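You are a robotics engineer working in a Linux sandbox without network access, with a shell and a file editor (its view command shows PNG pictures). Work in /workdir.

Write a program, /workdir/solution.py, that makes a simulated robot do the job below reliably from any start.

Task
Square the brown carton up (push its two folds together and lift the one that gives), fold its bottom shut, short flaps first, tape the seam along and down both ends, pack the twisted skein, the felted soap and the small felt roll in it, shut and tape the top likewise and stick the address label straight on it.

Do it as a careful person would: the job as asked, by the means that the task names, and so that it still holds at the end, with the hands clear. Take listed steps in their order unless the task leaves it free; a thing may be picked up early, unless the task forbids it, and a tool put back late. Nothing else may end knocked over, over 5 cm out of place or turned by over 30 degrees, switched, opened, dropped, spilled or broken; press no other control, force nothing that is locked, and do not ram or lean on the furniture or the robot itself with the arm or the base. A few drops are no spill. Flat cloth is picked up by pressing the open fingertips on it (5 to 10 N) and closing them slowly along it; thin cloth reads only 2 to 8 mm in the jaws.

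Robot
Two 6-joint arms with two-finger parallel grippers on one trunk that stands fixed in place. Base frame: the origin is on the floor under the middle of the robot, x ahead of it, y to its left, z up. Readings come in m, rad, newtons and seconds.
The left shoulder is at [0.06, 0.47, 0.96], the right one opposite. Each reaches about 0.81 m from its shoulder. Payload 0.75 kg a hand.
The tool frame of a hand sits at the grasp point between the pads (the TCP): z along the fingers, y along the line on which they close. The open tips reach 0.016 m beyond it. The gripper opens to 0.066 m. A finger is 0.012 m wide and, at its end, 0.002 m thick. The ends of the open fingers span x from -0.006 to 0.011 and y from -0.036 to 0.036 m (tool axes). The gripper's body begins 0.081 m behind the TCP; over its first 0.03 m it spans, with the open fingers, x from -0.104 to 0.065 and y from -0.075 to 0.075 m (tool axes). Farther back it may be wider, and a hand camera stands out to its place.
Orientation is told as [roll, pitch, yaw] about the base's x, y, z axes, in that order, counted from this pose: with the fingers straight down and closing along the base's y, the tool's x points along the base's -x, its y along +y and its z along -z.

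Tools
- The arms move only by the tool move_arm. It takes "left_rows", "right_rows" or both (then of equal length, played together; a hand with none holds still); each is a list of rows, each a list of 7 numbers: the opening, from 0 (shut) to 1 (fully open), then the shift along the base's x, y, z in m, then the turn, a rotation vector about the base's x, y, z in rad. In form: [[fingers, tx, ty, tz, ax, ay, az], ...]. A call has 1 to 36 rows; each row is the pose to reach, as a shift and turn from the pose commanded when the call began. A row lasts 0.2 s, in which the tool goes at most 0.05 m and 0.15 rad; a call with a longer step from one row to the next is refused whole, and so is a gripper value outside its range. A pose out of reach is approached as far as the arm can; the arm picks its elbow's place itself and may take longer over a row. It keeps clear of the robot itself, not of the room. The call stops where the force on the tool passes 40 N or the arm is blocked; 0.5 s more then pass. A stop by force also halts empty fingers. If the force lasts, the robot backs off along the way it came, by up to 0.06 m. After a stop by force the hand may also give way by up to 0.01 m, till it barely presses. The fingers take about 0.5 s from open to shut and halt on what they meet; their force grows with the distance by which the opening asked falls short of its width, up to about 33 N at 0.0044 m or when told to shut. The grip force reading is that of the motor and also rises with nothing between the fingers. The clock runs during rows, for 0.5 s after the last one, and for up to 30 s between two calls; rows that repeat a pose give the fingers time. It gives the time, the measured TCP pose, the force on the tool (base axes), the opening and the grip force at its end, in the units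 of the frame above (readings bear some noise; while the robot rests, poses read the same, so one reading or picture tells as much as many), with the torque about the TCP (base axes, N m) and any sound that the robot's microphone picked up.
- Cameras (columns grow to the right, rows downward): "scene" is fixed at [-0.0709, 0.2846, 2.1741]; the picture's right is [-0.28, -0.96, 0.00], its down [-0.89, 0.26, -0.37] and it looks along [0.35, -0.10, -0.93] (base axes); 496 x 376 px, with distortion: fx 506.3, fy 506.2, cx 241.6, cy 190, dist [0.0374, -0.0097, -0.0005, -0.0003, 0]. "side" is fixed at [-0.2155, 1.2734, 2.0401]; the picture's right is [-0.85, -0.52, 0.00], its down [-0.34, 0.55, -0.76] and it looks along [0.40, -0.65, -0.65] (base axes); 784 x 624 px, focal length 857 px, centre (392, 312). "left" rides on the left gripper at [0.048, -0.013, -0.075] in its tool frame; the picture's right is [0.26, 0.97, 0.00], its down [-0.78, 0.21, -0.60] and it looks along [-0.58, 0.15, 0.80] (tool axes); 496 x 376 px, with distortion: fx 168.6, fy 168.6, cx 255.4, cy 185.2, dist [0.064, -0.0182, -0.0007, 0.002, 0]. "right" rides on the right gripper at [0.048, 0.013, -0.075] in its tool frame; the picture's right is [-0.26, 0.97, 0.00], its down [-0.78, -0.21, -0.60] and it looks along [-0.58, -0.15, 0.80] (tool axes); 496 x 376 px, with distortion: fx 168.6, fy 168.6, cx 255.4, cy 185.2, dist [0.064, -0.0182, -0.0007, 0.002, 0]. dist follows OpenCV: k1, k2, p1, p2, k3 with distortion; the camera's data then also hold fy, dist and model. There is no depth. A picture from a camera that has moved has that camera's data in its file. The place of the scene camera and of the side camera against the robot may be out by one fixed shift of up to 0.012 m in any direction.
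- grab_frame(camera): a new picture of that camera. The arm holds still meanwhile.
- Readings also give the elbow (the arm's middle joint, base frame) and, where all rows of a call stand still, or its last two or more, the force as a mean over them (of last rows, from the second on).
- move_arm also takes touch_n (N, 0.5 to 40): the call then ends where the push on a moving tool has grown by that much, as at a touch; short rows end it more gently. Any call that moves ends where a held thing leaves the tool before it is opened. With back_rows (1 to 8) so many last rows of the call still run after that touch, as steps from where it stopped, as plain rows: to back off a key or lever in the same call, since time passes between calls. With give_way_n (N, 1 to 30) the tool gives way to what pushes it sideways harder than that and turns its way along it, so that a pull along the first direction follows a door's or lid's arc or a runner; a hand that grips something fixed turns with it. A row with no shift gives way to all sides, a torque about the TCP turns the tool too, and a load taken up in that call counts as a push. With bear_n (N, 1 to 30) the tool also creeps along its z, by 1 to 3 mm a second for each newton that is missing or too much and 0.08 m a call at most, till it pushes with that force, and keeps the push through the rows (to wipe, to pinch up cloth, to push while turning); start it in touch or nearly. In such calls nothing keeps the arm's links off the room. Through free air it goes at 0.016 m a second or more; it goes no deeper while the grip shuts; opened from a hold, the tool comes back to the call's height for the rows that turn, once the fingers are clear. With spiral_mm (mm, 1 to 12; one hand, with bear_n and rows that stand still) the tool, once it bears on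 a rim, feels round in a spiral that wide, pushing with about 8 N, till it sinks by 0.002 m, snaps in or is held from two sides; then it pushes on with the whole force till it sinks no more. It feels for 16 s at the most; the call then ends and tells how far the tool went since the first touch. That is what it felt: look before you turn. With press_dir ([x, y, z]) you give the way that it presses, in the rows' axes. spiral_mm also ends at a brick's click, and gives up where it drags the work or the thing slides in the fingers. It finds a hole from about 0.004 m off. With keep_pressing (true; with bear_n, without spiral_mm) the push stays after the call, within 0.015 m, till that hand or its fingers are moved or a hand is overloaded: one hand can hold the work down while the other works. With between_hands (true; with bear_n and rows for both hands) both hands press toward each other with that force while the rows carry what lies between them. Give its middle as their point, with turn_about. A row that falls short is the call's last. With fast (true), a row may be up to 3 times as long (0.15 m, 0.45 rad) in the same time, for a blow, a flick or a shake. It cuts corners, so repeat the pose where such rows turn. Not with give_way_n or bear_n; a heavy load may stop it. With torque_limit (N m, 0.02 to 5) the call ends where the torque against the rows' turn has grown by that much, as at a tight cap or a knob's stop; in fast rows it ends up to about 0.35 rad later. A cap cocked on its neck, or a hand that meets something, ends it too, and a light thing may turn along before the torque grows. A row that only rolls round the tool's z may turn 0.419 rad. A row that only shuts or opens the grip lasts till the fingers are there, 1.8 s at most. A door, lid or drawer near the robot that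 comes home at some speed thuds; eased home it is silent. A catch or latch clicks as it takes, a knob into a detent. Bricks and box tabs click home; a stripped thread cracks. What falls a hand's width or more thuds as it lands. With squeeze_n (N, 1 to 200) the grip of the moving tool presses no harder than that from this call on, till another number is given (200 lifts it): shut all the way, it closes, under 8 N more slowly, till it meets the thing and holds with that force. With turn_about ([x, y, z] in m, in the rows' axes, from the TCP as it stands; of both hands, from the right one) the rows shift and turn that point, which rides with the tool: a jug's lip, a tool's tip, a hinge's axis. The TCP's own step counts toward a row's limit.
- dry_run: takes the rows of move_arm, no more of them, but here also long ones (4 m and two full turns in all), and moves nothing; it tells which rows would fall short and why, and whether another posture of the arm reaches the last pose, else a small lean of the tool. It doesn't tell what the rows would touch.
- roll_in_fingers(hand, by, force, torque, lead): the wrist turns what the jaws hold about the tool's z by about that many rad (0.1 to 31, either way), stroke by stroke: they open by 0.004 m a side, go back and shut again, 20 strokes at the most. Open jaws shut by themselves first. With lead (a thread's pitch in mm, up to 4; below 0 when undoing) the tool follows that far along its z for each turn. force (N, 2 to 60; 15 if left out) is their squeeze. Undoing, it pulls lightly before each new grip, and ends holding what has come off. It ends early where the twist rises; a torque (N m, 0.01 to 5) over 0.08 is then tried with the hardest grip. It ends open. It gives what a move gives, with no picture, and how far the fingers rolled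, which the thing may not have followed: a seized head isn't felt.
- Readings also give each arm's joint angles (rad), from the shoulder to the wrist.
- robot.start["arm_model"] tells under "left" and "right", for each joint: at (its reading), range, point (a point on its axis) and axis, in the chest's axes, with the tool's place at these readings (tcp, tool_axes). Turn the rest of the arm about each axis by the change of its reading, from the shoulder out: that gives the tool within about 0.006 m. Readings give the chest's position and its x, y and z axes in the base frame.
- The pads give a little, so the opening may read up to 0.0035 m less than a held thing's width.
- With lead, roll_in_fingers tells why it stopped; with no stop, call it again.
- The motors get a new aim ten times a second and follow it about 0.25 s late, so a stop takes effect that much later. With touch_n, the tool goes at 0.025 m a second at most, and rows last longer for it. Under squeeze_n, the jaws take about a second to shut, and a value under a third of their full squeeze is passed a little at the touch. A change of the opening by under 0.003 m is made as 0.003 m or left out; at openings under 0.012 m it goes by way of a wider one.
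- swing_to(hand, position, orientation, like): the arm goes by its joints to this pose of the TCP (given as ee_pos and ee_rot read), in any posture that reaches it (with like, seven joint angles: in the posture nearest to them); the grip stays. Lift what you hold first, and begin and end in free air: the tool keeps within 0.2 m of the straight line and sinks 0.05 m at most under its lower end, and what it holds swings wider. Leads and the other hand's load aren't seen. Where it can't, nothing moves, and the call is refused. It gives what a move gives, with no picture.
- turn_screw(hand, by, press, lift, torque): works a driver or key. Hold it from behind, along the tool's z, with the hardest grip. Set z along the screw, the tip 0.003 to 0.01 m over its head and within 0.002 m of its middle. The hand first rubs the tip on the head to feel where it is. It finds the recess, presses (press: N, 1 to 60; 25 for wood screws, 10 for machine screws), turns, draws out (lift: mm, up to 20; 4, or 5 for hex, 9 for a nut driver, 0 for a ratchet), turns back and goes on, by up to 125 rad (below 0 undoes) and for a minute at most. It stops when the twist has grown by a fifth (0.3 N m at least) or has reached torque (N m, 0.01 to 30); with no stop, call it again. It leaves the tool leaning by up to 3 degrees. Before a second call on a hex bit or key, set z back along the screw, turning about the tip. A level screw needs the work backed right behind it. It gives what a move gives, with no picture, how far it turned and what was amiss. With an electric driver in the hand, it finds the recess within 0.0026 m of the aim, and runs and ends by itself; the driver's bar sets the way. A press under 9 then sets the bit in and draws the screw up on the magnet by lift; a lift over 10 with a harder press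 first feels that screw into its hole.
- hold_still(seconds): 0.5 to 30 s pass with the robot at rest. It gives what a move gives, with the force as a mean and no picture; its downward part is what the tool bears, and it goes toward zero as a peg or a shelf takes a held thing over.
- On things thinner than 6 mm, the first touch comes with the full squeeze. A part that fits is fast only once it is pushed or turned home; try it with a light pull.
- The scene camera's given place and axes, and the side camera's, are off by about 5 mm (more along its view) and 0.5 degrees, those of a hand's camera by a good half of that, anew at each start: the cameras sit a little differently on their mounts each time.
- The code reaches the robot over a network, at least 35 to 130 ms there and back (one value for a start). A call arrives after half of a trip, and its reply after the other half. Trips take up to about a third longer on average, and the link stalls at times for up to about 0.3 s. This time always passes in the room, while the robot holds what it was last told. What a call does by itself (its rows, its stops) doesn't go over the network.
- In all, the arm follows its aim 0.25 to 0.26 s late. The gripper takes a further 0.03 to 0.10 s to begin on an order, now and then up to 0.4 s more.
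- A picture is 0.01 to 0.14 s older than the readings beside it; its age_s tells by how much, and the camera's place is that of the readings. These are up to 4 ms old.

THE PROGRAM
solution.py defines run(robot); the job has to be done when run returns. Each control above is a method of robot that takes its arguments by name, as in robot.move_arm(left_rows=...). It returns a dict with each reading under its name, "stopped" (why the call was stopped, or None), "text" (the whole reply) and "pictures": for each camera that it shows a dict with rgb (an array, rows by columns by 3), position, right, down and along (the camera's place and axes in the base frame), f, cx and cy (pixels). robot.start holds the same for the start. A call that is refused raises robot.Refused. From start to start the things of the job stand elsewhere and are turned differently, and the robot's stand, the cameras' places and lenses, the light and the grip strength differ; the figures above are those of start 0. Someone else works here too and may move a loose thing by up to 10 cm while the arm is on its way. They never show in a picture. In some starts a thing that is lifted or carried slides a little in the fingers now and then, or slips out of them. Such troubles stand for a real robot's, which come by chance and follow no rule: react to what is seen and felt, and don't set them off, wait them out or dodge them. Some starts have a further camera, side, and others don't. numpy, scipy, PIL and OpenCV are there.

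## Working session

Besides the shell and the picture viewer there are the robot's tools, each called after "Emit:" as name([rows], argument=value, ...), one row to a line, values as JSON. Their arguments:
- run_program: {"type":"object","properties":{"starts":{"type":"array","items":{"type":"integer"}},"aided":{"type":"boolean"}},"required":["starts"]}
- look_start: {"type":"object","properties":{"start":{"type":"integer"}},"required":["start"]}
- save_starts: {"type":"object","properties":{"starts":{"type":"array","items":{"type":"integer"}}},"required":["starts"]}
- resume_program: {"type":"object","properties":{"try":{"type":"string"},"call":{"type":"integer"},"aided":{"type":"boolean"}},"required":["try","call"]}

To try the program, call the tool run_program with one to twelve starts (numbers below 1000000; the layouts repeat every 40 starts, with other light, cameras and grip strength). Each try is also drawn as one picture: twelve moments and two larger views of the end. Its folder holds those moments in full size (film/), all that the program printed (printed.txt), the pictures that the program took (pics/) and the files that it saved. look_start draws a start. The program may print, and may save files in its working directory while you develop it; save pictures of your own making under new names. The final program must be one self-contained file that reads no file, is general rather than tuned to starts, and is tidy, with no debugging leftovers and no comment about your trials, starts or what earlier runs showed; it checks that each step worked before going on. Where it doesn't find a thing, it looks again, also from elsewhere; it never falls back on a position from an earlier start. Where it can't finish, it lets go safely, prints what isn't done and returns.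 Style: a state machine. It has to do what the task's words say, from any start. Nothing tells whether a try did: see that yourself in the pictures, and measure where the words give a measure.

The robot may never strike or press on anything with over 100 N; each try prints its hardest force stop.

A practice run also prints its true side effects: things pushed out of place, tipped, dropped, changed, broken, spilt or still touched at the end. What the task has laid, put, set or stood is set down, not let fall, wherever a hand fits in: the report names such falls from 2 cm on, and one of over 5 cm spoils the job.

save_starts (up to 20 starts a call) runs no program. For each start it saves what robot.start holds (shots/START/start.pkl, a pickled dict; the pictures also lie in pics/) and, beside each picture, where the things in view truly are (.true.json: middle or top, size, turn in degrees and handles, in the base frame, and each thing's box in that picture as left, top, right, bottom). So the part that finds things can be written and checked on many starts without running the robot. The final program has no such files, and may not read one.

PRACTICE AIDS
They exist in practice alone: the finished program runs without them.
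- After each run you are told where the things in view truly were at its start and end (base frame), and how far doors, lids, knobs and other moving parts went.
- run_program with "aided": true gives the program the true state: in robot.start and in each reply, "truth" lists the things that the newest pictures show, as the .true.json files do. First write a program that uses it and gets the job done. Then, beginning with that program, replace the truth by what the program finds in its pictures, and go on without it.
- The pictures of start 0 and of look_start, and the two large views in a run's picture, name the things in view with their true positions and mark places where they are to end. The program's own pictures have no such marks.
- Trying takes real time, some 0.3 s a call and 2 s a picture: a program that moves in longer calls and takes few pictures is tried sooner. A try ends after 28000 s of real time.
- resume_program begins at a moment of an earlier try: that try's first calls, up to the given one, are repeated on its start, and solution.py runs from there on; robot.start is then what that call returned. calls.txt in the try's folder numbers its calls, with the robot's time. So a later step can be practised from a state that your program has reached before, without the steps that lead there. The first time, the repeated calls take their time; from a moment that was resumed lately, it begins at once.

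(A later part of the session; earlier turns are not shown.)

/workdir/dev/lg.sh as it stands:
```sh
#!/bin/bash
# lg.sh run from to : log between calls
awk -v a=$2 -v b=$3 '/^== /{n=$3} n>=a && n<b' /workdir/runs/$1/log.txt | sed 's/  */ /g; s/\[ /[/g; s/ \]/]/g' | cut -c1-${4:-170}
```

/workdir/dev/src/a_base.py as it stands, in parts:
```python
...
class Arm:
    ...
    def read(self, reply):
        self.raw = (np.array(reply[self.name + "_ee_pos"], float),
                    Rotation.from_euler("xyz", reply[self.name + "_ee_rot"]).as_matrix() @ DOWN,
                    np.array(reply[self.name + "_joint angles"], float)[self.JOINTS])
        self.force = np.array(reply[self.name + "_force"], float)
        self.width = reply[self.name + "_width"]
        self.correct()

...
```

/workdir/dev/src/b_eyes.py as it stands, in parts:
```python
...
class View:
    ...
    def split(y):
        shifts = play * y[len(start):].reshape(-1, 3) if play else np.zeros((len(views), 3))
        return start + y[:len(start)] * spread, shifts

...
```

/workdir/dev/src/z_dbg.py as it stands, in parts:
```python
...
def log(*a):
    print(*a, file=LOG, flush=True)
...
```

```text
truly, at the end (base frame, m): brown carton middle [0.381, -0.057, 0.792], turned 149.0 degrees; twisted skein middle [0.369, -0.022, 0.766], turned -28.0 degrees; brown carton inside top [0.418, 0.004, 0.748], turned 149.0 degrees; felted soap middle [0.412, 0.045, 0.762], turned -31.0 degrees; small felt roll middle [0.384, 0.012, 0.785], turned -28.0 degrees; address label middle [0.397, -0.016, 0.845], turned -121.0 degrees; brown carton right top flap middle [0.355, 0.044, 0.839], turned to 90.0 degrees (shut 90.0, open 0.0); brown carton back top flap middle [0.431, 0.038, 0.843], turned to 90.3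 degrees (shut 90.0, open 0.0); brown carton front top flap middle [0.399, -0.027, 0.843], turned to 90.2 degrees (shut 90.0, open 0.0); brown carton left top flap middle [0.475, -0.032, 0.839], turned to 90.0 degrees (shut 90.0, open 0.0); brown carton right wall middle [0.323, 0.061, 0.792], turned to 87.2 degrees (shut 90.0, open 0.0); brown carton back wall middle [0.449, 0.069, 0.792], turned to 92.8 degrees (shut 90.0, open 0.0); brown carton left wall middle [0.507, -0.049, 0.792], turned to 87.2 degrees (shut 90.0, open 0.0); brown carton right bottom flap middle [0.355, 0.044, 0.745], turned to 89.7 degrees (shut 90.0, open 0.0); brown carton back bottom flap middle [0.431, 0.038, 0.742], turned to 90.0 degrees (shut 90.0, open 0.0); brown carton front bottom flap middle [0.399, -0.027, 0.742], turned to 90.0 degrees (shut 90.0, open 0.0)
truly, parts that move: brown carton left bottom flap turns from 90 (shut) to 0 (open) degrees: 0 at the start, -2.1 to 104.9 on the way, 89.7 at the end; brown carton front bottom flap turns from 90 (shut) to 0 (open) degrees: 0 at the start, -4.6 to 90.4 on the way, 90 at the end; brown carton back bottom flap turns from 90 (shut) to 0 (open) degrees: 0 at the start, 0 to 90.3 on the way, 90 at the end; brown carton left wall turns from 90 (shut) to 0 (open) degrees: 2 at the start, 2 to 135 on the way, 87.2 at the end; brown carton right bottom flap turns from 90 (shut) to 0 (open) degrees: -0 at the start, -0 to 159.6 on the way, 89.7 at the end; brown carton back wall turns from 90 (shut) to 0 (open) degrees: 178 at the start, 45 to 178 on the way, 92.8 at the end; brown carton right wall turns from 90 (shut) to 0 (open) degrees: 2 at the start, 2 to 135 on the way, 87.2 at the end; brown carton left top flap turns from 90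 (shut) to 0 (open) degrees: 0 at the start, -2.5 to 157.4 on the way, 90 at the end
  FIT 155 bot 0.405 -0.005 -29 sh-2 q0.70 -0,0,1@91/91 -3,-0,-0@7/1 -3,-4,1@101/102 -0,-3,1@91/90
  FIT 242 on  0.401 0.047 -1 sh1 q0.83 -5,-1,1@2/-1 -4,-6,-1@3/1 ? -6,-6,2@10/7
survey@0 make_room@31 clear@31 make_room@46 slide@46 inspect_lying@53 make_room@57 square@57 inspect_lying@76 stand_up@80 short@94 crease_far@113 near@126 right@149 left@158 take_gun@165 right_gun@173 tape@178 put_gun@215 check_tape@220 tip_over@228 set_upright@242 spread@256 pick@268 stow@286 pick@298 stow@311 pick@324 stow@335 pick@347 gather@353 short@365 crease_far@390 near@404 right@427 left@433 take_gun@440 right_gun@448 tape@453 put_gun@490 check_tape@495 take_label@506 stick_label@520 press_label@540 -> done

start 118: the program ran to its end; ended at 944 s after 560 calls; force stops 0; side effects: none; picture: runs/146_start118/film.png
truly, at the start (base frame, m): twisted skein middle [0.37, 0.251, 0.758], turned -96.0 degrees; brown carton inside top [0.433, 0.034, 0.813], turned -120.0 degrees; felted soap middle [0.523, 0.261, 0.756], turned -68.0 degrees; small felt roll middle [0.5, 0.39, 0.759], turned 22.0 degrees; address label middle [0.51, -0.548, 0.815], turned -104.0 degrees; brown carton back bottom flap middle [0.327, -0.066, 0.751], turned to 0.0 degrees (shut 90.0, open 0.0); brown carton back wall middle [0.401, -0.109, 0.751], turned to 178.0 degrees (shut 90.0, open 0.0); brown carton back top flap middle [0.476, -0.153, 0.751], turned to 0.0 degrees (shut 90.0, open 0.0); brown carton front bottom flap middle [0.397, 0.055, 0.742], turned to 0.0 degrees (shut 90.0, open 0.0); brown carton left bottom flap middle [0.418, 0.083, 0.748], turned to 0.0 degrees (shut 90.0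, open 0.0); brown carton left wall middle [0.489, 0.042, 0.748], turned to 2.0 degrees (shut 90.0, open 0.0); brown carton front top flap middle [0.546, -0.032, 0.742], turned to 0.0 degrees (shut 90.0, open 0.0); brown carton left top flap middle [0.561, 0.001, 0.748], turned to 0.0 degrees (shut 90.0, open 0.0); leaflet middle [0.684, 0.227, 0.887], turned -89.0 degrees; teal tape gun middle [0.527, -0.347, 0.769], turned -1.0 degrees
truly, at the end (base frame, m): brown carton middle [0.361, -0.051, 0.792], turned 154.0 degrees; twisted skein middle [0.348, -0.014, 0.766], turned -22.0 degrees; brown carton inside top [0.392, 0.013, 0.748], turned 154.0 degrees; felted soap middle [0.384, 0.052, 0.762], turned -27.0 degrees; small felt roll middle [0.357, 0.021, 0.789], turned 158.0 degrees; address label middle [0.378, -0.002, 0.845], turned -117.0 degrees; brown carton right top flap middle [0.326, 0.048, 0.839], turned to 90.0 degrees (shut 90.0, open 0.0); brown carton front top flap middle [0.376, -0.019, 0.843], turned to 90.3 degrees (shut 90.0, open 0.0); brown carton back top flap middle [0.403, 0.049, 0.843], turned to 90.3 degrees (shut 90.0, open 0.0); brown carton left top flap middle [0.453, -0.018, 0.838], turned to 92.3 degrees (shut 90.0, open 0.0); brown carton back wall middle [0.418, 0.081, 0.792], turned to 92.8 degrees (shut 90.0, open 0.0); brown carton right wall middle [0.294, 0.062, 0.792], turned to 87.2 degrees (shut 90.0, open 0.0); brown carton left wall middle [0.485, -0.032, 0.792], turned to 87.2 degrees (shut 90.0, open 0.0); brown carton front bottom flap middle [0.376, -0.019, 0.742], turned to 90.0 degrees (shut 90.0, open 0.0); brown carton back bottom flap middle [0.403, 0.049, 0.742], turned to 90.0 degrees (shut 90.0, open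 0.0); brown carton left bottom flap middle [0.453, -0.018, 0.745], turned to 89.7 degrees (shut 90.0, open 0.0)
truly, parts that move: brown carton back bottom flap turns from 90 (shut) to 0 (open) degrees: 0 at the start, 0 to 90.3 on the way, 90 at the end; brown carton back wall turns from 90 (shut) to 0 (open) degrees: 178 at the start, 45 to 178 on the way, 92.8 at the end; brown carton back top flap turns from 90 (shut) to 0 (open) degrees: 0 at the start, -37.6 to 90.4 on the way, 90.3 at the end; brown carton front bottom flap turns from 90 (shut) to 0 (open) degrees: 0 at the start, -4.4 to 90.5 on the way, 90 at the end; brown carton left bottom flap turns from 90 (shut) to 0 (open) degrees: 0 at the start, -1.9 to 106.3 on the way, 89.7 at the end; brown carton left wall turns from 90 (shut) to 0 (open) degrees: 2 at the start, 2 to 135 on the way, 87.2 at the end; brown carton front top flap turns from 90 (shut) to 0 (open) degrees: 0 at the start, -37.6 to 90.4 on the way, 90.3 at the end; brown carton left top flap turns from 90 (shut) to 0 (open) degrees: 0 at the start, -2 to 166.9 on the way, 92.3 at the end
  FIT 262 on  0.356 0.045 1 sh-0 q0.85 -6,0,1@0/-1 -4,-4,0@4/2 -5,-9,0@16/1 -6,-5,1@9/6
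survey@0 make_room@31 clear@31 make_room@46 slide@46 inspect_lying@51 make_room@55 slide@55 inspect_lying@60 make_room@64 slide@64 inspect_lying@71 make_room@75 square@75 inspect_lying@94 stand_up@98 short@112 crease_far@131 near@144 right@167 left@173 take_gun@180 right_gun@188 tape@192 put_gun@231 check_tape@236 tip_over@244 set_upright@258 spread@272 pick@284 stow@294 pick@307 stow@320 pick@333 stow@345 pick@356 gather@362 short@374 crease_far@399 near@412 right@435 left@441 take_gun@448 right_gun@456 tape@459 put_gun@498 check_tape@503 take_label@514 stick_label@527 press_label@547 -> done

start 119: the program ran to its end; ended at 1003 s after 580 calls; force stops 0; side effects: none; picture: runs/146_start119/film.png
truly, at the start (base frame, m): brown carton middle [0.406, 0.053, 0.742], turned -56.0 degrees; twisted skein middle [0.296, 0.317, 0.758], turned -104.0 degrees; brown carton inside top [0.368, 0.028, 0.813], turned -56.0 degrees; felted soap middle [0.416, 0.236, 0.756], turned -125.0 degrees; small felt roll middle [0.421, 0.444, 0.759], turned 57.0 degrees; address label middle [0.359, -0.468, 0.815], turned -77.0 degrees; brown carton left bottom flap middle [0.317, 0.037, 0.748], turned to 0.0 degrees (shut 90.0, open 0.0); brown carton front bottom flap middle [0.334, 0.005, 0.742], turned to 0.0 degrees (shut 90.0, open 0.0); brown carton back bottom flap middle [0.411, -0.111, 0.751], turned to 0.0 degrees (shut 90.0, open 0.0); brown carton left top flap middle [0.455, 0.128, 0.748], turned to 0.0 degrees (shut 90.0, open 0.0); brown carton left wall middle [0.386, 0.082, 0.748], turned to 2.0 degrees (shut 90.0, open 0.0); leaflet middle [0.63, 0.286, 0.887], turned -88.0 degrees; brown carton front top flap middle [0.477,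 0.101, 0.742], turned to 0.0 degrees (shut 90.0, open 0.0); brown carton back wall middle [0.483, -0.064, 0.751], turned to 178.0 degrees (shut 90.0, open 0.0); brown carton back top flap middle [0.555, -0.016, 0.751], turned to 0.0 degrees (shut 90.0, open 0.0); teal tape gun middle [0.51, -0.267, 0.769], turned 10.0 degrees
truly, at the end (base frame, m): brown carton middle [0.359, -0.047, 0.792], turned 151.0 degrees; twisted skein middle [0.351, -0.013, 0.766], turned -24.0 degrees; brown carton inside top [0.393, 0.016, 0.748], turned 151.0 degrees; felted soap middle [0.389, 0.055, 0.762], turned -32.0 degrees; small felt roll middle [0.356, 0.026, 0.786], turned 156.0 degrees; address label middle [0.386, -0.007, 0.845], turned -122.0 degrees; brown carton right top flap middle [0.329, 0.053, 0.839], turned to 90.0 degrees (shut 90.0, open 0.0); brown carton front top flap middle [0.376, -0.016, 0.843], turned to 90.3 degrees (shut 90.0, open 0.0); brown carton back top flap middle [0.405, 0.05, 0.843], turned to 90.3 degrees (shut 90.0, open 0.0); brown carton left top flap middle [0.452, -0.018, 0.839], turned to 90.0 degrees (shut 90.0, open 0.0); brown carton right wall middle [0.297, 0.068, 0.792], turned to 87.2 degrees (shut 90.0, open 0.0); brown carton back wall middle [0.422, 0.082, 0.792], turned to 92.8 degrees (shut 90.0, open 0.0); brown carton left wall middle [0.484, -0.034, 0.792], turned to 87.2 degrees (shut 90.0, open 0.0); brown carton front bottom flap middle [0.376, -0.016, 0.742], turned to 90.0 degrees (shut 90.0, open 0.0); brown carton back bottom flap middle [0.405, 0.05, 0.742], turned to 90.0 degrees (shut 90.0, open 0.0); leaflet middle [0.63, 0.286, 0.887], turned -88.0 degrees
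truly, parts that move: brown carton left bottom flap turns from 90 (shut) to 0 (open) degrees: 0 at the start, -1.9 to 106.5 on the way, 89.7 at the end; brown carton front bottom flap turns from 90 (shut) to 0 (open) degrees: 0 at the start, -4.5 to 90.6 on the way, 90 at the end; brown carton back bottom flap turns from 90 (shut) to 0 (open) degrees: 0 at the start, -1.4 to 90.4 on the way, 90 at the end; brown carton left top flap turns from 90 (shut) to 0 (open) degrees: 0 at the start, -2.2 to 159.3 on the way, 90 at the end; brown carton left wall turns from 90 (shut) to 0 (open) degrees: 2 at the start, 2 to 135 on the way, 87.2 at the end; brown carton front top flap turns from 90 (shut) to 0 (open) degrees: 0 at the start, -35.1 to 90.4 on the way, 90.3 at the end; brown carton back wall turns from 90 (shut) to 0 (open) degrees: 178 at the start, 45 to 178 on the way, 92.8 at the end; brown carton back top flap turns from 90 (shut) to 0 (open) degrees: 0 at the start, -36.1 to 90.3 on the way, 90.3 at the end
survey@0 make_room@31 clear@31 make_room@44 slide@44 inspect_lying@51 make_room@55 square@55 inspect_lying@74 stand_up@78 short@92 crease_far@111 near@125 right@148 left@154 take_gun@161 right_gun@169 tape@174 put_gun@211 check_tape@216 tip_over@224 set_upright@238 spread@252 pick@264 stow@275 pick@287 stow@299 pick@313 stow@323 pick@334 gather@340 short@352 crease_far@377 near@391 right@414 left@420 take_gun@427 right_gun@435 tape@440 put_gun@478 check_tape@483 take_label@495 take_label@507 take_label@523 stick_label@543 press_label@567 -> done

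start 146: the program ran to its end; ended at 1200 s after 709 calls; force stops 9, the hardest at 40 N; side effects: order back top is still touched; order front top is still touched; order gun is still touched; picture: runs/146_start146/film.png
truly, at the start (base frame, m): twisted skein middle [0.528, 0.482, 0.758], turned 81.0 degrees; brown carton inside top [0.455, 0.195, 0.813], turned -87.0 degrees; felted soap middle [0.633, 0.456, 0.756], turned -113.0 degrees; small felt roll middle [0.55, 0.367, 0.759], turned 1.0 degrees; address label middle [0.498, -0.323, 0.815], turned -75.0 degrees; brown carton back bottom flap middle [0.421, 0.053, 0.751], turned to 0.0 degrees (shut 90.0, open 0.0); brown carton left bottom flap middle [0.416, 0.228, 0.748], turned to 0.0 degrees (shut 90.0, open 0.0); brown carton right bottom flap middle [0.426, 0.018, 0.744], turned to -0.0 degrees (shut 90.0, open 0.0); brown carton front bottom flap middle [0.414, 0.193, 0.742], turned to 0.0 degrees (shut 90.0, open 0.0); brown carton left wall middle [0.498, 0.232, 0.748], turned to 2.0 degrees (shut 90.0, open 0.0); brown carton back wall middle [0.507, 0.058, 0.751], turned to 178.0 degrees (shut 90.0, open 0.0); brown carton right wall middle [0.508, 0.022, 0.744], turned to 2.0 degrees (shut 90.0, open 0.0); brown carton left top flap middle [0.58, 0.236, 0.748], turned to 0.0 degrees (shut 90.0, open 0.0); brown carton front top flap middle [0.586, 0.202, 0.742], turned to 0.0 degrees (shut 90.0, open 0.0); brown carton right top flap middle [0.591, 0.027, 0.744], turned to -0.0 degrees (shut 90.0, open 0.0); brown carton back top flap middle [0.593, 0.062, 0.751], turned to 0.0 degrees (shut 90.0, open 0.0)
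truly, at the end (base frame, m): brown carton middle [0.428, -0.007, 0.792], turned 144.0 degrees; twisted skein middle [0.421, 0.033, 0.766], turned 148.0 degrees; brown carton inside top [0.47, 0.051, 0.748], turned 144.0 degrees; felted soap middle [0.465, 0.092, 0.762], turned 142.0 degrees; small felt roll middle [0.436, 0.066, 0.79], turned -33.0 degrees; address label middle [0.498, -0.323, 0.815], turned -75.0 degrees; brown carton right top flap middle [0.411, 0.096, 0.839], turned to 90.0 degrees (shut 90.0, open 0.0); brown carton right wall middle [0.382, 0.116, 0.792], turned to 87.2 degrees (shut 90.0, open 0.0); teal tape gun middle [0.634, -0.12, 0.843], turned 0.0 degrees; brown carton back top flap middle [0.486, 0.084, 0.843], turned to 90.1 degrees (shut 90.0, open 0.0); brown carton front top flap middle [0.449, 0.022, 0.843], turned to 90.0 degrees (shut 90.0, open 0.0); brown carton right bottom flap middle [0.411, 0.096, 0.745], turned to 89.7 degrees (shut 90.0, open 0.0); brown carton back wall middle [0.507, 0.112, 0.792], turned to 92.8 degrees (shut 90.0, open 0.0); brown carton left wall middle [0.554, -0.011, 0.792], turned to 87.2 degrees (shut 90.0, open 0.0); brown carton back bottom flap middle [0.486, 0.084, 0.742], turned to 90.0 degrees (shut 90.0, open 0.0); brown carton front bottom flap middle [0.449, 0.022, 0.742], turned to 90.0 degrees (shut 90.0, open 0.0)
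truly, parts that move: brown carton back bottom flap turns from 90 (shut) to 0 (open) degrees: 0 at the start, -1.5 to 90.4 on the way, 90 at the end; brown carton left bottom flap turns from 90 (shut) to 0 (open) degrees: 0 at the start, -2 to 103.2 on the way, 89.7 at the end; brown carton right bottom flap turns from 90 (shut) to 0 (open) degrees: -0 at the start, -0 to 162.1 on the way, 89.7 at the end; brown carton front bottom flap turns from 90 (shut) to 0 (open) degrees: 0 at the start, -5.7 to 90.6 on the way, 90 at the end; brown carton left wall turns from 90 (shut) to 0 (open) degrees: 2 at the start, 2 to 135 on the way, 87.2 at the end; brown carton back wall turns from 90 (shut) to 0 (open) degrees: 178 at the start, 45 to 178 on the way, 92.8 at the end; brown carton right wall turns from 90 (shut) to 0 (open) degrees: 2 at the start, 2 to 135 on the way, 87.2 at the end; brown carton left top flap turns from 90 (shut) to 0 (open) degrees: 0 at the start, -4.2 to 161.7 on the way, 90 at the end
limit at 40 N (the reading
right_gun: stopped in row 6 (right hand): the force on the tool passed its limit at 40 N (the readings are from after the stop); the commanded pose is now the measured one
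tape: stopped in row 3 (right hand): the force on the tool passed its limit at 40 N (the readings are from after the stop); the commanded pose is now the measured one
recover: stopped in row 5 (right hand): the force on the tool passed its limit at 40 N (the readings are from after the stop); the commanded pose is now the measured one
recover: stopped in row 8 (right hand): the force on the tool passed its limit at 40 N (the readings are from after the stop) (hand on the robot's body); the commanded pose is now the measured one
recover: stopped in row 7 (right hand): the force on the tool passed its limit at 40 N (the readings are from after the stop) (hand on the robot's body); the commanded pose is now the measured one
recover: stopped in row 7 (right hand): the force on the tool passed its limit at 40 N (the readings are from after the stop) (hand on the robot's body); the commanded pose is now the measured one
  tape [0.43 0.52 0.41 0.4  0.41 0.41 0.46 0.7  0.66 0.01 0.03]
right_gun: stopped in row 7 (right hand): the force on the tool passed its limit at 40 N (the readings are from after the stop); the commanded pose is now the measured one
  tape [0.42 0.5  0.43 0.4  0.42 0.42 0.47 0.7  0.67 0.   0.01]
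  FIT 465 on  0.452 0.051 -1 sh-1 q0.81 -2,3,1@2/-1 -1,-2,1@4/1 ? -3,-2,0@5/-1
right_gun: stopped in row 6 (right hand): the force on the tool passed its limit at 40 N (the readings are from after the stop); the commanded pose is now the measured one
survey@0 make_room@32 slide@32 inspect_lying@38 make_room@42 square@42 inspect_lying@61 stand_up@65 short@79 crease_far@104 near@118 right@141 left@147 take_gun@154 right_gun@162 recover@164 inspect@175 right@179 left@185 take_gun@192 right_gun@200 recover@202 inspect@213 shove@217 right@236 left@242 take_gun@249 right_gun@257 tape@262 recover@301 recover@304 recover@307 recover@310 recover@313 inspect@323 check_tape@327 left@335 take_gun@342 right_gun@350 recover@352 inspect@363 check_tape@367 left@375 take_gun@382 right_gun@390 tape@395 put_gun@438 check_tape@443 tip_over@451 set_upright@465 spread@480 spread@492 spread@504 spread@516 pick@528 stow@540 pick@552 stow@564 pick@577 stow@595 pick@606 gather@612 short@624 crease_far@649 near@663 right@686 left@692 take_gun@699 right_gun@707 recover@709 -> recover
```

```bash
cd /workdir && dev/lg.sh 146_start106 156 175 150 | grep -v " fit"; dev/lg.sh 146_start146 154 165 150 | grep -v " fit"; dev/lg.sh 146_start146 262 313 150 | grep -v " fit" | tail -42; awk '$1==164 || $1==163' runs/146_start106/forces.txt | cut -d' ' -f1,15-
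```

```text
== take_gun 156
 choose right [25.0, 0.0] [0.6 0.8 0.9 -0.2 1.1 -2.5] 1.10
 [157 281s travel:543] r [0.596 -0.128 0.889] e[1 2 4] r1 F[-6 -4 0] w0.0658
 spot gun [0.64 -0.108 7.064] 0.68 err [-3. -1.] 0
 [160 283s reach_for:1297] r [0.6 -0.131 0.796] e[0 0 1] r0 F[1 1 2] w0.0658
 spot gun [0.635 -0.11 6.884] 0.70 err [-8. -3.] -0
 [162 285s take_gun:1806] r [0.601 -0.132 0.756] e[1 -1 2] r0 F[1 1 3] w0.0658
 [163 287s jaws:413] r [0.6 -0.132 0.753] e[0 -1 -1] r0 F[-2 -1 3] w0.0218
 TEXT time_s: 289.1 | left_ee_pos: [0.3735, 0.0935, 0.9316] | left_ee_rot: [0.011, -0.604, -0.667] | left_force: [-2.7, 2.6, 4.3] | left_wrist_torque:
 STOP 164 in row 8 (right hand): the force on the tool passed its limit at 40 N (the reading
 TROUBLE stopped in row 8 (right hand): the force on the tool passed its limit at 40 N (the readings are from after the stop); the commanded pose is n
 [164 289s take_gun:1813] r [0.587 -0.141 0.766] e[0 0 0] r0 F[3 3 -2] w0.0218 T0.25 g33
 ^ raised in take_gun:1813
== recover 164
 [165 291s free_hands:1240] r [0.605 -0.153 0.762] e[-2 1 -4] r1 F[-6 -3 -1] w0.0218 T0.28 g33
 [166 292s free_hands:1241] r [0.616 -0.151 0.754] e[1 2 0] r1 F[4 3 7] w0.0218 T0.51 g33
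 [167 295s free_hands:1243] r [0.563 -0.183 0.849] e[-7 -4 -24] r2 F[10 7 -7] w0.0218 T0.16 g33
 [168 296s settle:424] r [0.571 -0.178 0.871] e[1 1 -3] r1 F[3 2 -8] w0.0218 T0.15 g33
 choose right [] [0.6 0.8 0.9 -0.2 1.1 -2.6] 0.27
 [169 298s travel:543] r [0.599 -0.129 0.893] e[0 2 8] r0 F[-11 -7 -5] w0.0218 T0.18 g33
 [170 301s put_back:1225] r [0.601 -0.129 0.764] e[2 2 8] r1 F[-7 -4 1] w0.0218 T0.22 g32
 [171 303s jaws:413] r [0.603 -0.129 0.765] e[3 2 8] r1 F[1 1 2] w0.0658
 [172 305s put_back:1228] r [0.604 -0.128 0.886] e[4 3 1] r1 F[1 2 -4] w0.0658
 [173 306s jaws:413] l [0.384 0.084 0.916] e[3 -1 4] r1 F[0 3 4] w0.066
 [174 308s let_go:1583] l [0.366 0.094 0.97] e[0 -3 4] r0 F[0 -1 -4] w0.066
 [175 310s free_hands:1243] l [0.341 0.124 1.087] e[0 -3 4] r1 F[1 -2 -3] w0.066
== take_gun 154
 choose right [25.0, 0.0] [0.6 0.8 0.9 -0.2 1. -2.5] 1.04
 [155 270s travel:543] r [0.594 -0.129 0.887] e[1 0 3] r0 F[-10 -6 -1] w0.0659
 spot gun [0.639 -0.107 6.412] 0.55 err [-4. -0.] -1
 [158 272s reach_for:1297] r [0.599 -0.131 0.798] e[0 -1 4] r0 F[1 0 3] w0.0659
 spot gun [0.635 -0.109 6.643] 0.73 err [-8. -2.] -0
 [160 274s take_gun:1806] r [0.599 -0.131 0.755] e[0 -1 0] r0 F[0 0 2] w0.0659
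 [161 275s jaws:413] r [0.599 -0.131 0.754] e[1 -2 -1] r0 F[0 -1 5] w0.0218
 [162 278s take_gun:1813] r [0.597 -0.13 0.87] e[-1 0 -14] r2 F[4 3 -8] w0.0218 T0.18 g21
== right_gun 162
 held 55/0 roller [0.113 0.034 0.156] q0.82
 choose right [0.04, -130.0] [1.3 0.2 1.3 -0.8 1.2 0.2] 0.20
 TEXT time_s: 280.0 | left_ee_pos: [0.3795, 0.1018, 0.9323] | left_ee_rot: [0.005, -0.602, -0.658] | left_force: [-1.8, 3.1, 4.4] | left_wrist_torque:
 STOP 164 in row 7 (right hand): the force on the tool passed its limit at 40 N (the reading
 TROUBLE stopped in row 7 (right hand): the force on the tool passed its limit at 40 N (the readings are from after the stop); the commanded pose is n
 [164 280s travel:543] r [0.568 -0.111 0.853] e[0 0 0] r0 F[-5 -3 -2] w0.0218 T0.24 g21
 ^ raised in travel:543
== recover 164
 [165 282s free_hands:1240] r [0.591 -0.125 0.853] e[3 2 0] r1 F[-9 -6 -3] w0.0218 T0.09 g21
 [166 283s free_hands:1241] r [0.598 -0.126 0.839] e[3 0 -2] r0 F[3 3 0] w0.0218 T0.24 g21
 [167 286s free_hands:1243] r [0.552 -0.156 0.941] e[1 -2 -19] r2 F[8 5 -7] w0.0218 T0.17 g21
 [168 286s settle:424] r [0.554 -0.156 0.958] e[2 -2 -3] r0 F[6 4 -5] w0.0218 T0.33 g21
 choose right [] [0.6 0.8 0.9 -0.2 1. -2.5] 0.25
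 [169 288s travel:543] r [0.595 -0.127 0.894] e[0 1 11] r1 F[-11 -7 -5] w0.0218 T0.24 g21
 [170 292s put_back:1225] r [0.599 -0.127 0.767] e[4 2 12] r1 F[-1 -1 1] w0.0218 T0.27 g21
 [171 293s jaws:413] r [0.601 -0.128 0.767] e[5 1 12] r2 F[1 1 2] w0.0659
 [172 295s put_back:1228] r [0.599 -0.129 0.885] e[4 0 2] r1 F[3 1 -4] w0.0659
 [173 297s jaws:413] l [0.388 0.091 0.919] e[1 -2 4] r1 F[0 0 6] w0.0651
 [174 298s let_go:1583] l [0.372 0.105 0.971] e[0 -1 3] r0 F[1 -1 -4] w0.0657
 [175 301s free_hands:1243] l [0.348 0.132 1.088] e[1 -2 4] r0 F[2 0 -4] w0.0657
 held 25/6 roller [0.181 0.051 0.084] q0.77
 [299 504s roll_tape:1875] r [0.237 0.226 0.997] e[11 0 2] r4 F[-3 24 -9] w0.0244 T0.93 g22
 rips0 at [-116 1 -21]
 held 19/12 roller [0.179 0.07 0.064] q0.67
 TEXT time_s: 506.2 | left_ee_pos: [0.5029, 0.0973, 0.9276] | left_ee_rot: [-0.798, -0.012, -0.637] | left_force: [-4.4, 2.2, 0.2] | left_wrist_torque
 STOP 301 in row 3 (right hand): the force on the tool passed its limit at 40 N (the reading
 TROUBLE stopped in row 3 (right hand): the force on the tool passed its limit at 40 N (the readings are from after the stop); the commanded pose is n
 [301 506s roll_tape:1875] r [0.247 0.222 0.979] e[0 0 0] r0 F[0 1 -3] w0.0249 T0.29 g21
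 ^ raised in roll_tape:1875
== recover 301
 [302 508s free_hands:1240] r [0.221 0.238 0.979] e[-4 2 0] r0 F[1 -17 -4] w0.0249 T0.38 g21
 [303 510s free_hands:1241] r [0.209 0.231 0.969] e[-4 3 -13] r2 F[1 15 -9] w0.0249 T0.50 g21
 TEXT time_s: 511.6 | left_ee_pos: [0.5029, 0.0973, 0.9277] | left_ee_rot: [-0.798, -0.012, -0.635] | left_force: [-6.3, 3.5, 0.6] | left_wrist_torque
 STOP 304 in row 5 (right hand): the force on the tool passed its limit at 40 N (the reading
 TROUBLE stopped in row 5 (right hand): the force on the tool passed its limit at 40 N (the readings are from after the stop); the commanded pose is n
 [304 512s free_hands:1243] r [0.211 0.22 0.934] e[0 0 0] r0 F[0 -9 -3] w0.0249 T0.30 g21
 ^ raised in free_hands:1243
== recover 304
 [305 513s free_hands:1240] r [0.195 0.24 0.938] e[2 1 4] r2 F[0 -14 0] w0.0249 T0.33 g22
 heard snap
 [306 515s free_hands:1241] r [0.182 0.231 0.937] e[1 3 5] r2 F[0 8 -1] w0.0249 T0.68 g22
 TEXT time_s: 516.7 | left_ee_pos: [0.5029, 0.0973, 0.9277] | left_ee_rot: [-0.798, -0.012, -0.635] | left_force: [-7.7, 3.3, -0.4] | left_wrist_torqu
 STOP 307 in row 8 (right hand): the force on the tool passed its limit at 40 N (the reading
 TROUBLE stopped in row 8 (right hand): the force on the tool passed its limit at 40 N (the readings are from after the stop) (hand on the robot's bod
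 [307 517s free_hands:1243] r [0.18 0.209 0.933] e[0 0 0] r0 F[0 -11 1] w0.0249 T0.32 g21
 ^ raised in free_hands:1243
== recover 307
 [308 518s free_hands:1240] r [0.167 0.226 0.934] e[6 0 1] r1 F[1 -11 2] w0.0249 T0.32 g21
 [309 519s free_hands:1241] r [0.165 0.227 0.933] e[4 1 1] r1 F[2 -10 1] w0.0249 T0.31 g21
 TEXT time_s: 521.3 | left_ee_pos: [0.5029, 0.0973, 0.9277] | left_ee_rot: [-0.798, -0.012, -0.635] | left_force: [-6.6, 3.1, -1.5] | left_wrist_torqu
 STOP 310 in row 7 (right hand): the force on the tool passed its limit at 40 N (the reading
 TROUBLE stopped in row 7 (right hand): the force on the tool passed its limit at 40 N (the readings are from after the stop) (hand on the robot's bod
 [310 521s free_hands:1243] r [0.161 0.203 0.929] e[0 0 0] r0 F[1 -10 1] w0.0249 T0.30 g21
 ^ raised in free_hands:1243
== recover 310
 [311 523s free_hands:1240] r [0.142 0.221 0.93] e[1 3 1] r1 F[2 -11 0] w0.0249 T0.35 g21
 [312 524s free_hands:1241] r [0.142 0.221 0.93] e[1 3 1] r1 F[2 -11 1] w0.0249 T0.32 g20
 TEXT time_s: 525.9 | left_ee_pos: [0.5029, 0.0973, 0.9277] | left_ee_rot: [-0.798, -0.012, -0.635] | left_force: [-7.2, 3.1, -1.3] | left_wrist_torqu
 STOP 313 in row 7 (right hand): the force on the tool passed its limit at 40 N (the reading
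 TROUBLE stopped in row 7 (right hand): the force on the tool passed its limit at 40 N (the readings are from after the stop) (hand on the robot's bod
 [313 526s free_hands:1243] r [0.14 0.197 0.925] e[0 0 0] r0 F[2 -9 1] w0.0249 T0.32 g20
 ^ raised in free_hands:1243
163 0.62 0.977 0.0 1.023 -0.269 0.777 -2.414 -2.3 -1.1 2.7 0.1 -0.07 0.08
164 0.62 0.963 0.0 0.977 -0.223 0.934 -2.484 2.8 2.7 -1.5 -0.22 -0.09 -0.06
```

```bash
cd /workdir && dev/lg.sh 146_start146 465 520 190 | grep -v " fit" | grep -v travel | tail -36; dev/lg.sh 146_start119 495 543 150 | grep -v " fit" | grep -E "==|label off|choose|jaws|take_label"
```

```text
 [475 811s jaws:413] l [0.462 0.161 0.879] e[1 1 1] r0 F[-9 6 0] w0.0659
 [476 812s let_go:1583] l [0.465 0.165 0.934] e[1 0 2] r0 F[13 -8 1] w0.0659
 REACH let_go:1583 left short 0.011 to [0.47 0.165 0.947] q [0.57 0.88 0.58 0.2 1.99 0.81]
 FIT 480 upr 0.459 0.093 10 sh3 q0.88 2,-1,-0@1/-1 2,0,-0@2/1 1,-0,-0@1/1 2,-1,-0@-0/-1
== spread 480
 choose left [15.0, 180.0] [0.6 0.2 1.7 0.1 0.8 -2.3] 0.13
 choose right [25.0, 0.0] [0.9 0.6 1.1 -0. 0.9 0.8] 0.25
 FIT 485 upr 0.458 0.094 10 sh3 q0.89 0,-0,-0@-0/-1 -1,1,-0@2/1 -1,1,-0@3/1 1,1,-0@-0/-1
 [486 831s both_sides:2020] l [0.441 0.17 0.875] e[-1 0 -2] r1 F[0 0 2] w0.0659 r [0.476 0.014 0.879] e[0 0 2] r0 F[0 0 3] w0.0659
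 [487 836s both_sides:2021] l [0.441 0.192 0.882] e[2 -1 0] r0 F[-4 4 0] w0.0659 r [0.48 -0.007 0.881] e[0 2 0] r0 F[-6 -6 -1] w0.0659
 [488 838s both_sides:2022] l [0.439 0.191 0.945] e[1 -2 -1] r0 F[1 0 -4] w0.0659 r [0.48 -0.007 0.939] e[0 2 -7] r0 F[2 2 -3] w0.0659
 FIT 492 upr 0.457 0.081 10 sh2 q0.91 2,-0,-0@1/-1 2,0,-0@-34/-34 1,-0,-0@1/1 2,-1,-0@-14/-15
== spread 492
 choose left [15.0, 180.0] [0.6 0.1 1.8 0.1 0.8 -2.3] 0.12
 choose right [25.0, 0.0] [0.8 0.6 1.2 -0. 0.8 0.8] 0.17
 FIT 497 upr 0.455 0.082 9 sh3 q0.91 1,-0,-0@0/-1 -0,1,-0@-34/-34 -0,2,-0@2/1 0,0,-0@-15/-15
 [498 854s both_sides:2020] l [0.434 0.184 0.871] e[-1 -1 1] r1 F[0 -1 2] w0.0659 r [0.475 -0.008 0.879] e[0 2 2] r0 F[0 1 2] w0.0659
 [499 857s both_sides:2021] l [0.434 0.202 0.87] e[1 0 -2] r0 F[1 0 -4] w0.0659 r [0.478 -0.032 0.877] e[-1 -2 -2] r0 F[-4 -5 0] w0.0659
 [500 859s both_sides:2022] l [0.435 0.201 0.936] e[2 -1 -1] r0 F[0 0 -4] w0.0659 r [0.477 -0.03 0.939] e[-1 0 -5] r1 F[2 2 -3] w0.0659
 FIT 504 upr 0.456 0.068 9 sh3 q0.92 2,-0,-0@1/-1 1,-0,-0@-36/-36 2,-0,-0@1/1 2,-0,-0@-15/-16
== spread 504
 choose left [15.0, 180.0] [0.6 0.2 1.8 0.1 0.8 -2.3] 0.11
 choose right [15.0, 0.0] [0.8 0.6 1. 0.1 1.1 0.6] 0.15
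 FIT 509 upr 0.455 0.069 9 sh3 q0.91 1,-0,-0@1/-1 -1,0,-0@-37/-36 1,1,-0@2/1 1,0,-0@-16/-16
 [510 874s both_sides:2020] l [0.435 0.174 0.868] e[-1 -1 -2] r0 F[0 -1 3] w0.0659 r [0.473 -0.024 0.877] e[-1 -1 1] r0 F[0 0 3] w0.0659
 [511 877s both_sides:2021] l [0.435 0.191 0.874] e[1 0 3] r0 F[3 -2 -2] w0.0659 r [0.477 -0.043 0.877] e[0 0 -1] r0 F[-6 -4 0] w0.0659
 [512 879s both_sides:2022] l [0.434 0.192 0.937] e[1 1 1] r1 F[1 0 -4] w0.0659 r [0.477 -0.044 0.937] e[0 0 -6] r1 F[2 2 -4] w0.0659
 FIT 516 upr 0.456 0.057 8 sh3 q0.91 2,-0,-0@2/-1 2,0,-0@-37/-38 1,0,-0@1/1 1,-0,-0@-21/-20
== spread 516
 choose left [15.0, 180.0] [0.7 0.2 1.7 0.1 0.8 -2.3] 0.10
 choose right [15.0, 0.0] [0.8 0.6 1.1 0.1 1. 0.6] 0.06
 FIT 521 upr 0.455 0.057 8 sh3 q0.91 1,-0,-0@1/-1 0,1,-0@-38/-38 0,1,-0@2/1 2,1,-0@-21/-20
 [522 893s both_sides:2020] l [0.436 0.164 0.871] e[-2 0 2] r1 F[1 0 2] w0.0659 r [0.47 -0.038 0.876] e[-2 2 1] r0 F[-1 0 2] w0.0659
 [523 897s both_sides:2021] l [0.436 0.179 0.869] e[1 -1 -2] r0 F[0 -1 -4] w0.0659 r [0.475 -0.059 0.876] e[-1 0 -1] r0 F[-6 -5 -1] w0.0659
 [524 898s both_sides:2022] l [0.437 0.179 0.933] e[2 -2 -3] r0 F[0 -1 -3] w0.0659 r [0.475 -0.058 0.937] e[-1 0 -4] r1 F[2 2 -4] w0.0659
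 FIT 528 upr 0.455 0.047 8 sh3 q0.89 2,-0,-0@2/-1 1,1,-0@-37/-39 2,1,-0@1/1 2,-0,-0@-30/-29
== take_label 495
 choose right [-45.0, -90.0, 0.0] [-1. 0.3 2.4 -2.2 -1.4 -0.7] 2.31
 label off [1. -3. -3.] q0.74
 label off [1. -2. -3.] q0.74
 [504 891s take_label:2142] r [0.324 -0.479 0.816] e[-1 0 0] r0 F[1 -1 3] w0.046
 [505 893s jaws:413] r [0.324 -0.48 0.815] e[-2 0 -1] r0 F[-2 -2 1] w0.0078
 [506 894s jaws:413] r [0.324 -0.477 0.815] e[-2 2 -2] r1 F[2 -2 -1] w0.0659
== take_label 507
 choose right [-60.0, -90.0, 0.0] [-0.9 0.5 2.2 -2.4 -1.6 -0.7] 2.05
 label off [2. -2. -0.] q0.13
 choose right [-45.0, -90.0, 0.0] [-1. 0.3 2.4 -2.3 -1.4 -0.7] 1.77
 label off [1. -2. -2.] q0.76
 label off [1. -0. -3.] q0.77
 [520 907s take_label:2142] r [0.322 -0.48 0.816] e[0 -1 -1] r0 F[1 -2 2] w0.0458
 [521 909s jaws:413] r [0.322 -0.48 0.816] e[1 -1 -1] r1 F[0 -3 8] w0.0065
 [522 910s jaws:413] r [0.322 -0.479 0.815] e[1 1 -1] r0 F[1 -1 2] w0.066
== take_label 523
 choose right [-60.0, -90.0, 0.0] [-1. 0.5 2.2 -2.4 -1.6 -0.7] 2.05
 label off [10. -4. 2.] q0.21
 choose right [-60.0, -90.0, 0.0] [-0.9 0.5 2.2 -2.4 -1.6 -0.7] 2.04
 label off [-6. -3. -1.] q0.15
 choose right [-60.0, -90.0, 0.0] [-0.9 0.5 2.2 -2.4 -1.6 -0.7] 2.04
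 label off [4. -12. 1.] q0.14
 [541 926s take_label:2142] r [0.313 -0.482 0.819] e[-1 0 0] r0 F[2 -3 -5] w0.046
 [542 928s jaws:413] r [0.312 -0.482 0.824] e[-1 0 5] r2 F[-3 -3 10] w0.0024
 [543 931s take_label:2148] r [0.308 -0.49 0.908] e[-1 2 -1] r0 F[0 0 -4] w0.0002
```

```bash
cd /workdir && python3 - <<'E'
import glob,re
for f in sorted(glob.glob('runs/1[34]*_start*/log.txt')):
    s=open(f).read(); out=[]
    for part in s.split('== ')[1:]:
        if part.startswith('take_label'):
            sk=re.findall(r'choose right \[(-?\d+)\.0, (-?\d+)',part); w=re.findall(r'jaws:\d+\].* w([\d.]+)',part); q=re.findall(r'label off.*q([\d.]+)',part)
            if sk and w: out.append(f"{sk[-1][0]}/{sk[-1][1]} w{w[0]} q{q[-1] if q else ''} n{len(sk)}")
    if len(out)>1 or out and (abs(int(out[0].split('/')[0]))>=45 or not out[0].endswith('n1')): print(f[5:-8], int(f.split('start')[1].split('/')[0])%40, out)
E
```

```text
130_start23 23 ['30/-90 w0.0 q0.61 n2', '-30/90 w0.0 q0.78 n2', '-30/90 w0.0 q0.37 n1', '-30/90 w0.0088 q0.78 n2', '-30/90 w0.0078 q0.78 n1']
132_start34 34 ['0/-90 w0.0027 q0.79 n1', '0/-90 w0.0001 q0.45 n1']
137_start38 38 ['0/-90 w0.0 q0.79 n3', '0/-90 w0.0 q0.79 n3', '0/-90 w0.0 q0.52 n3']
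137_start41 1 ['0/-90 w0.0 q0.80 n3', '0/-90 w0.0002 q0.72 n3']
137_start43 3 ['-60/90 w0.0003 q0.76 n1']
138_start83 3 ['-60/90 w0.0078 q0.74 n1', '-60/90 w0.0064 q0.75 n1', '-60/90 w0.0003 q0.74 n1']
140_start88 8 ['30/-90 w0.0 q0.12 n3']
143_start79 39 ['-45/-90 w0.007 q0.70 n2', '-45/-90 w0.0016 q0.04 n2']
143_start89 9 ['-15/90 w0.007 q0.78 n1', '-15/90 w0.0 q0.21 n1']
145_start104 24 ['45/-90 w0.0002 q0.72 n1']
146_start119 39 ['-45/-90 w0.0078 q0.74 n1', '-45/-90 w0.0065 q0.77 n2', '-60/-90 w0.0024 q0.14 n3']
```

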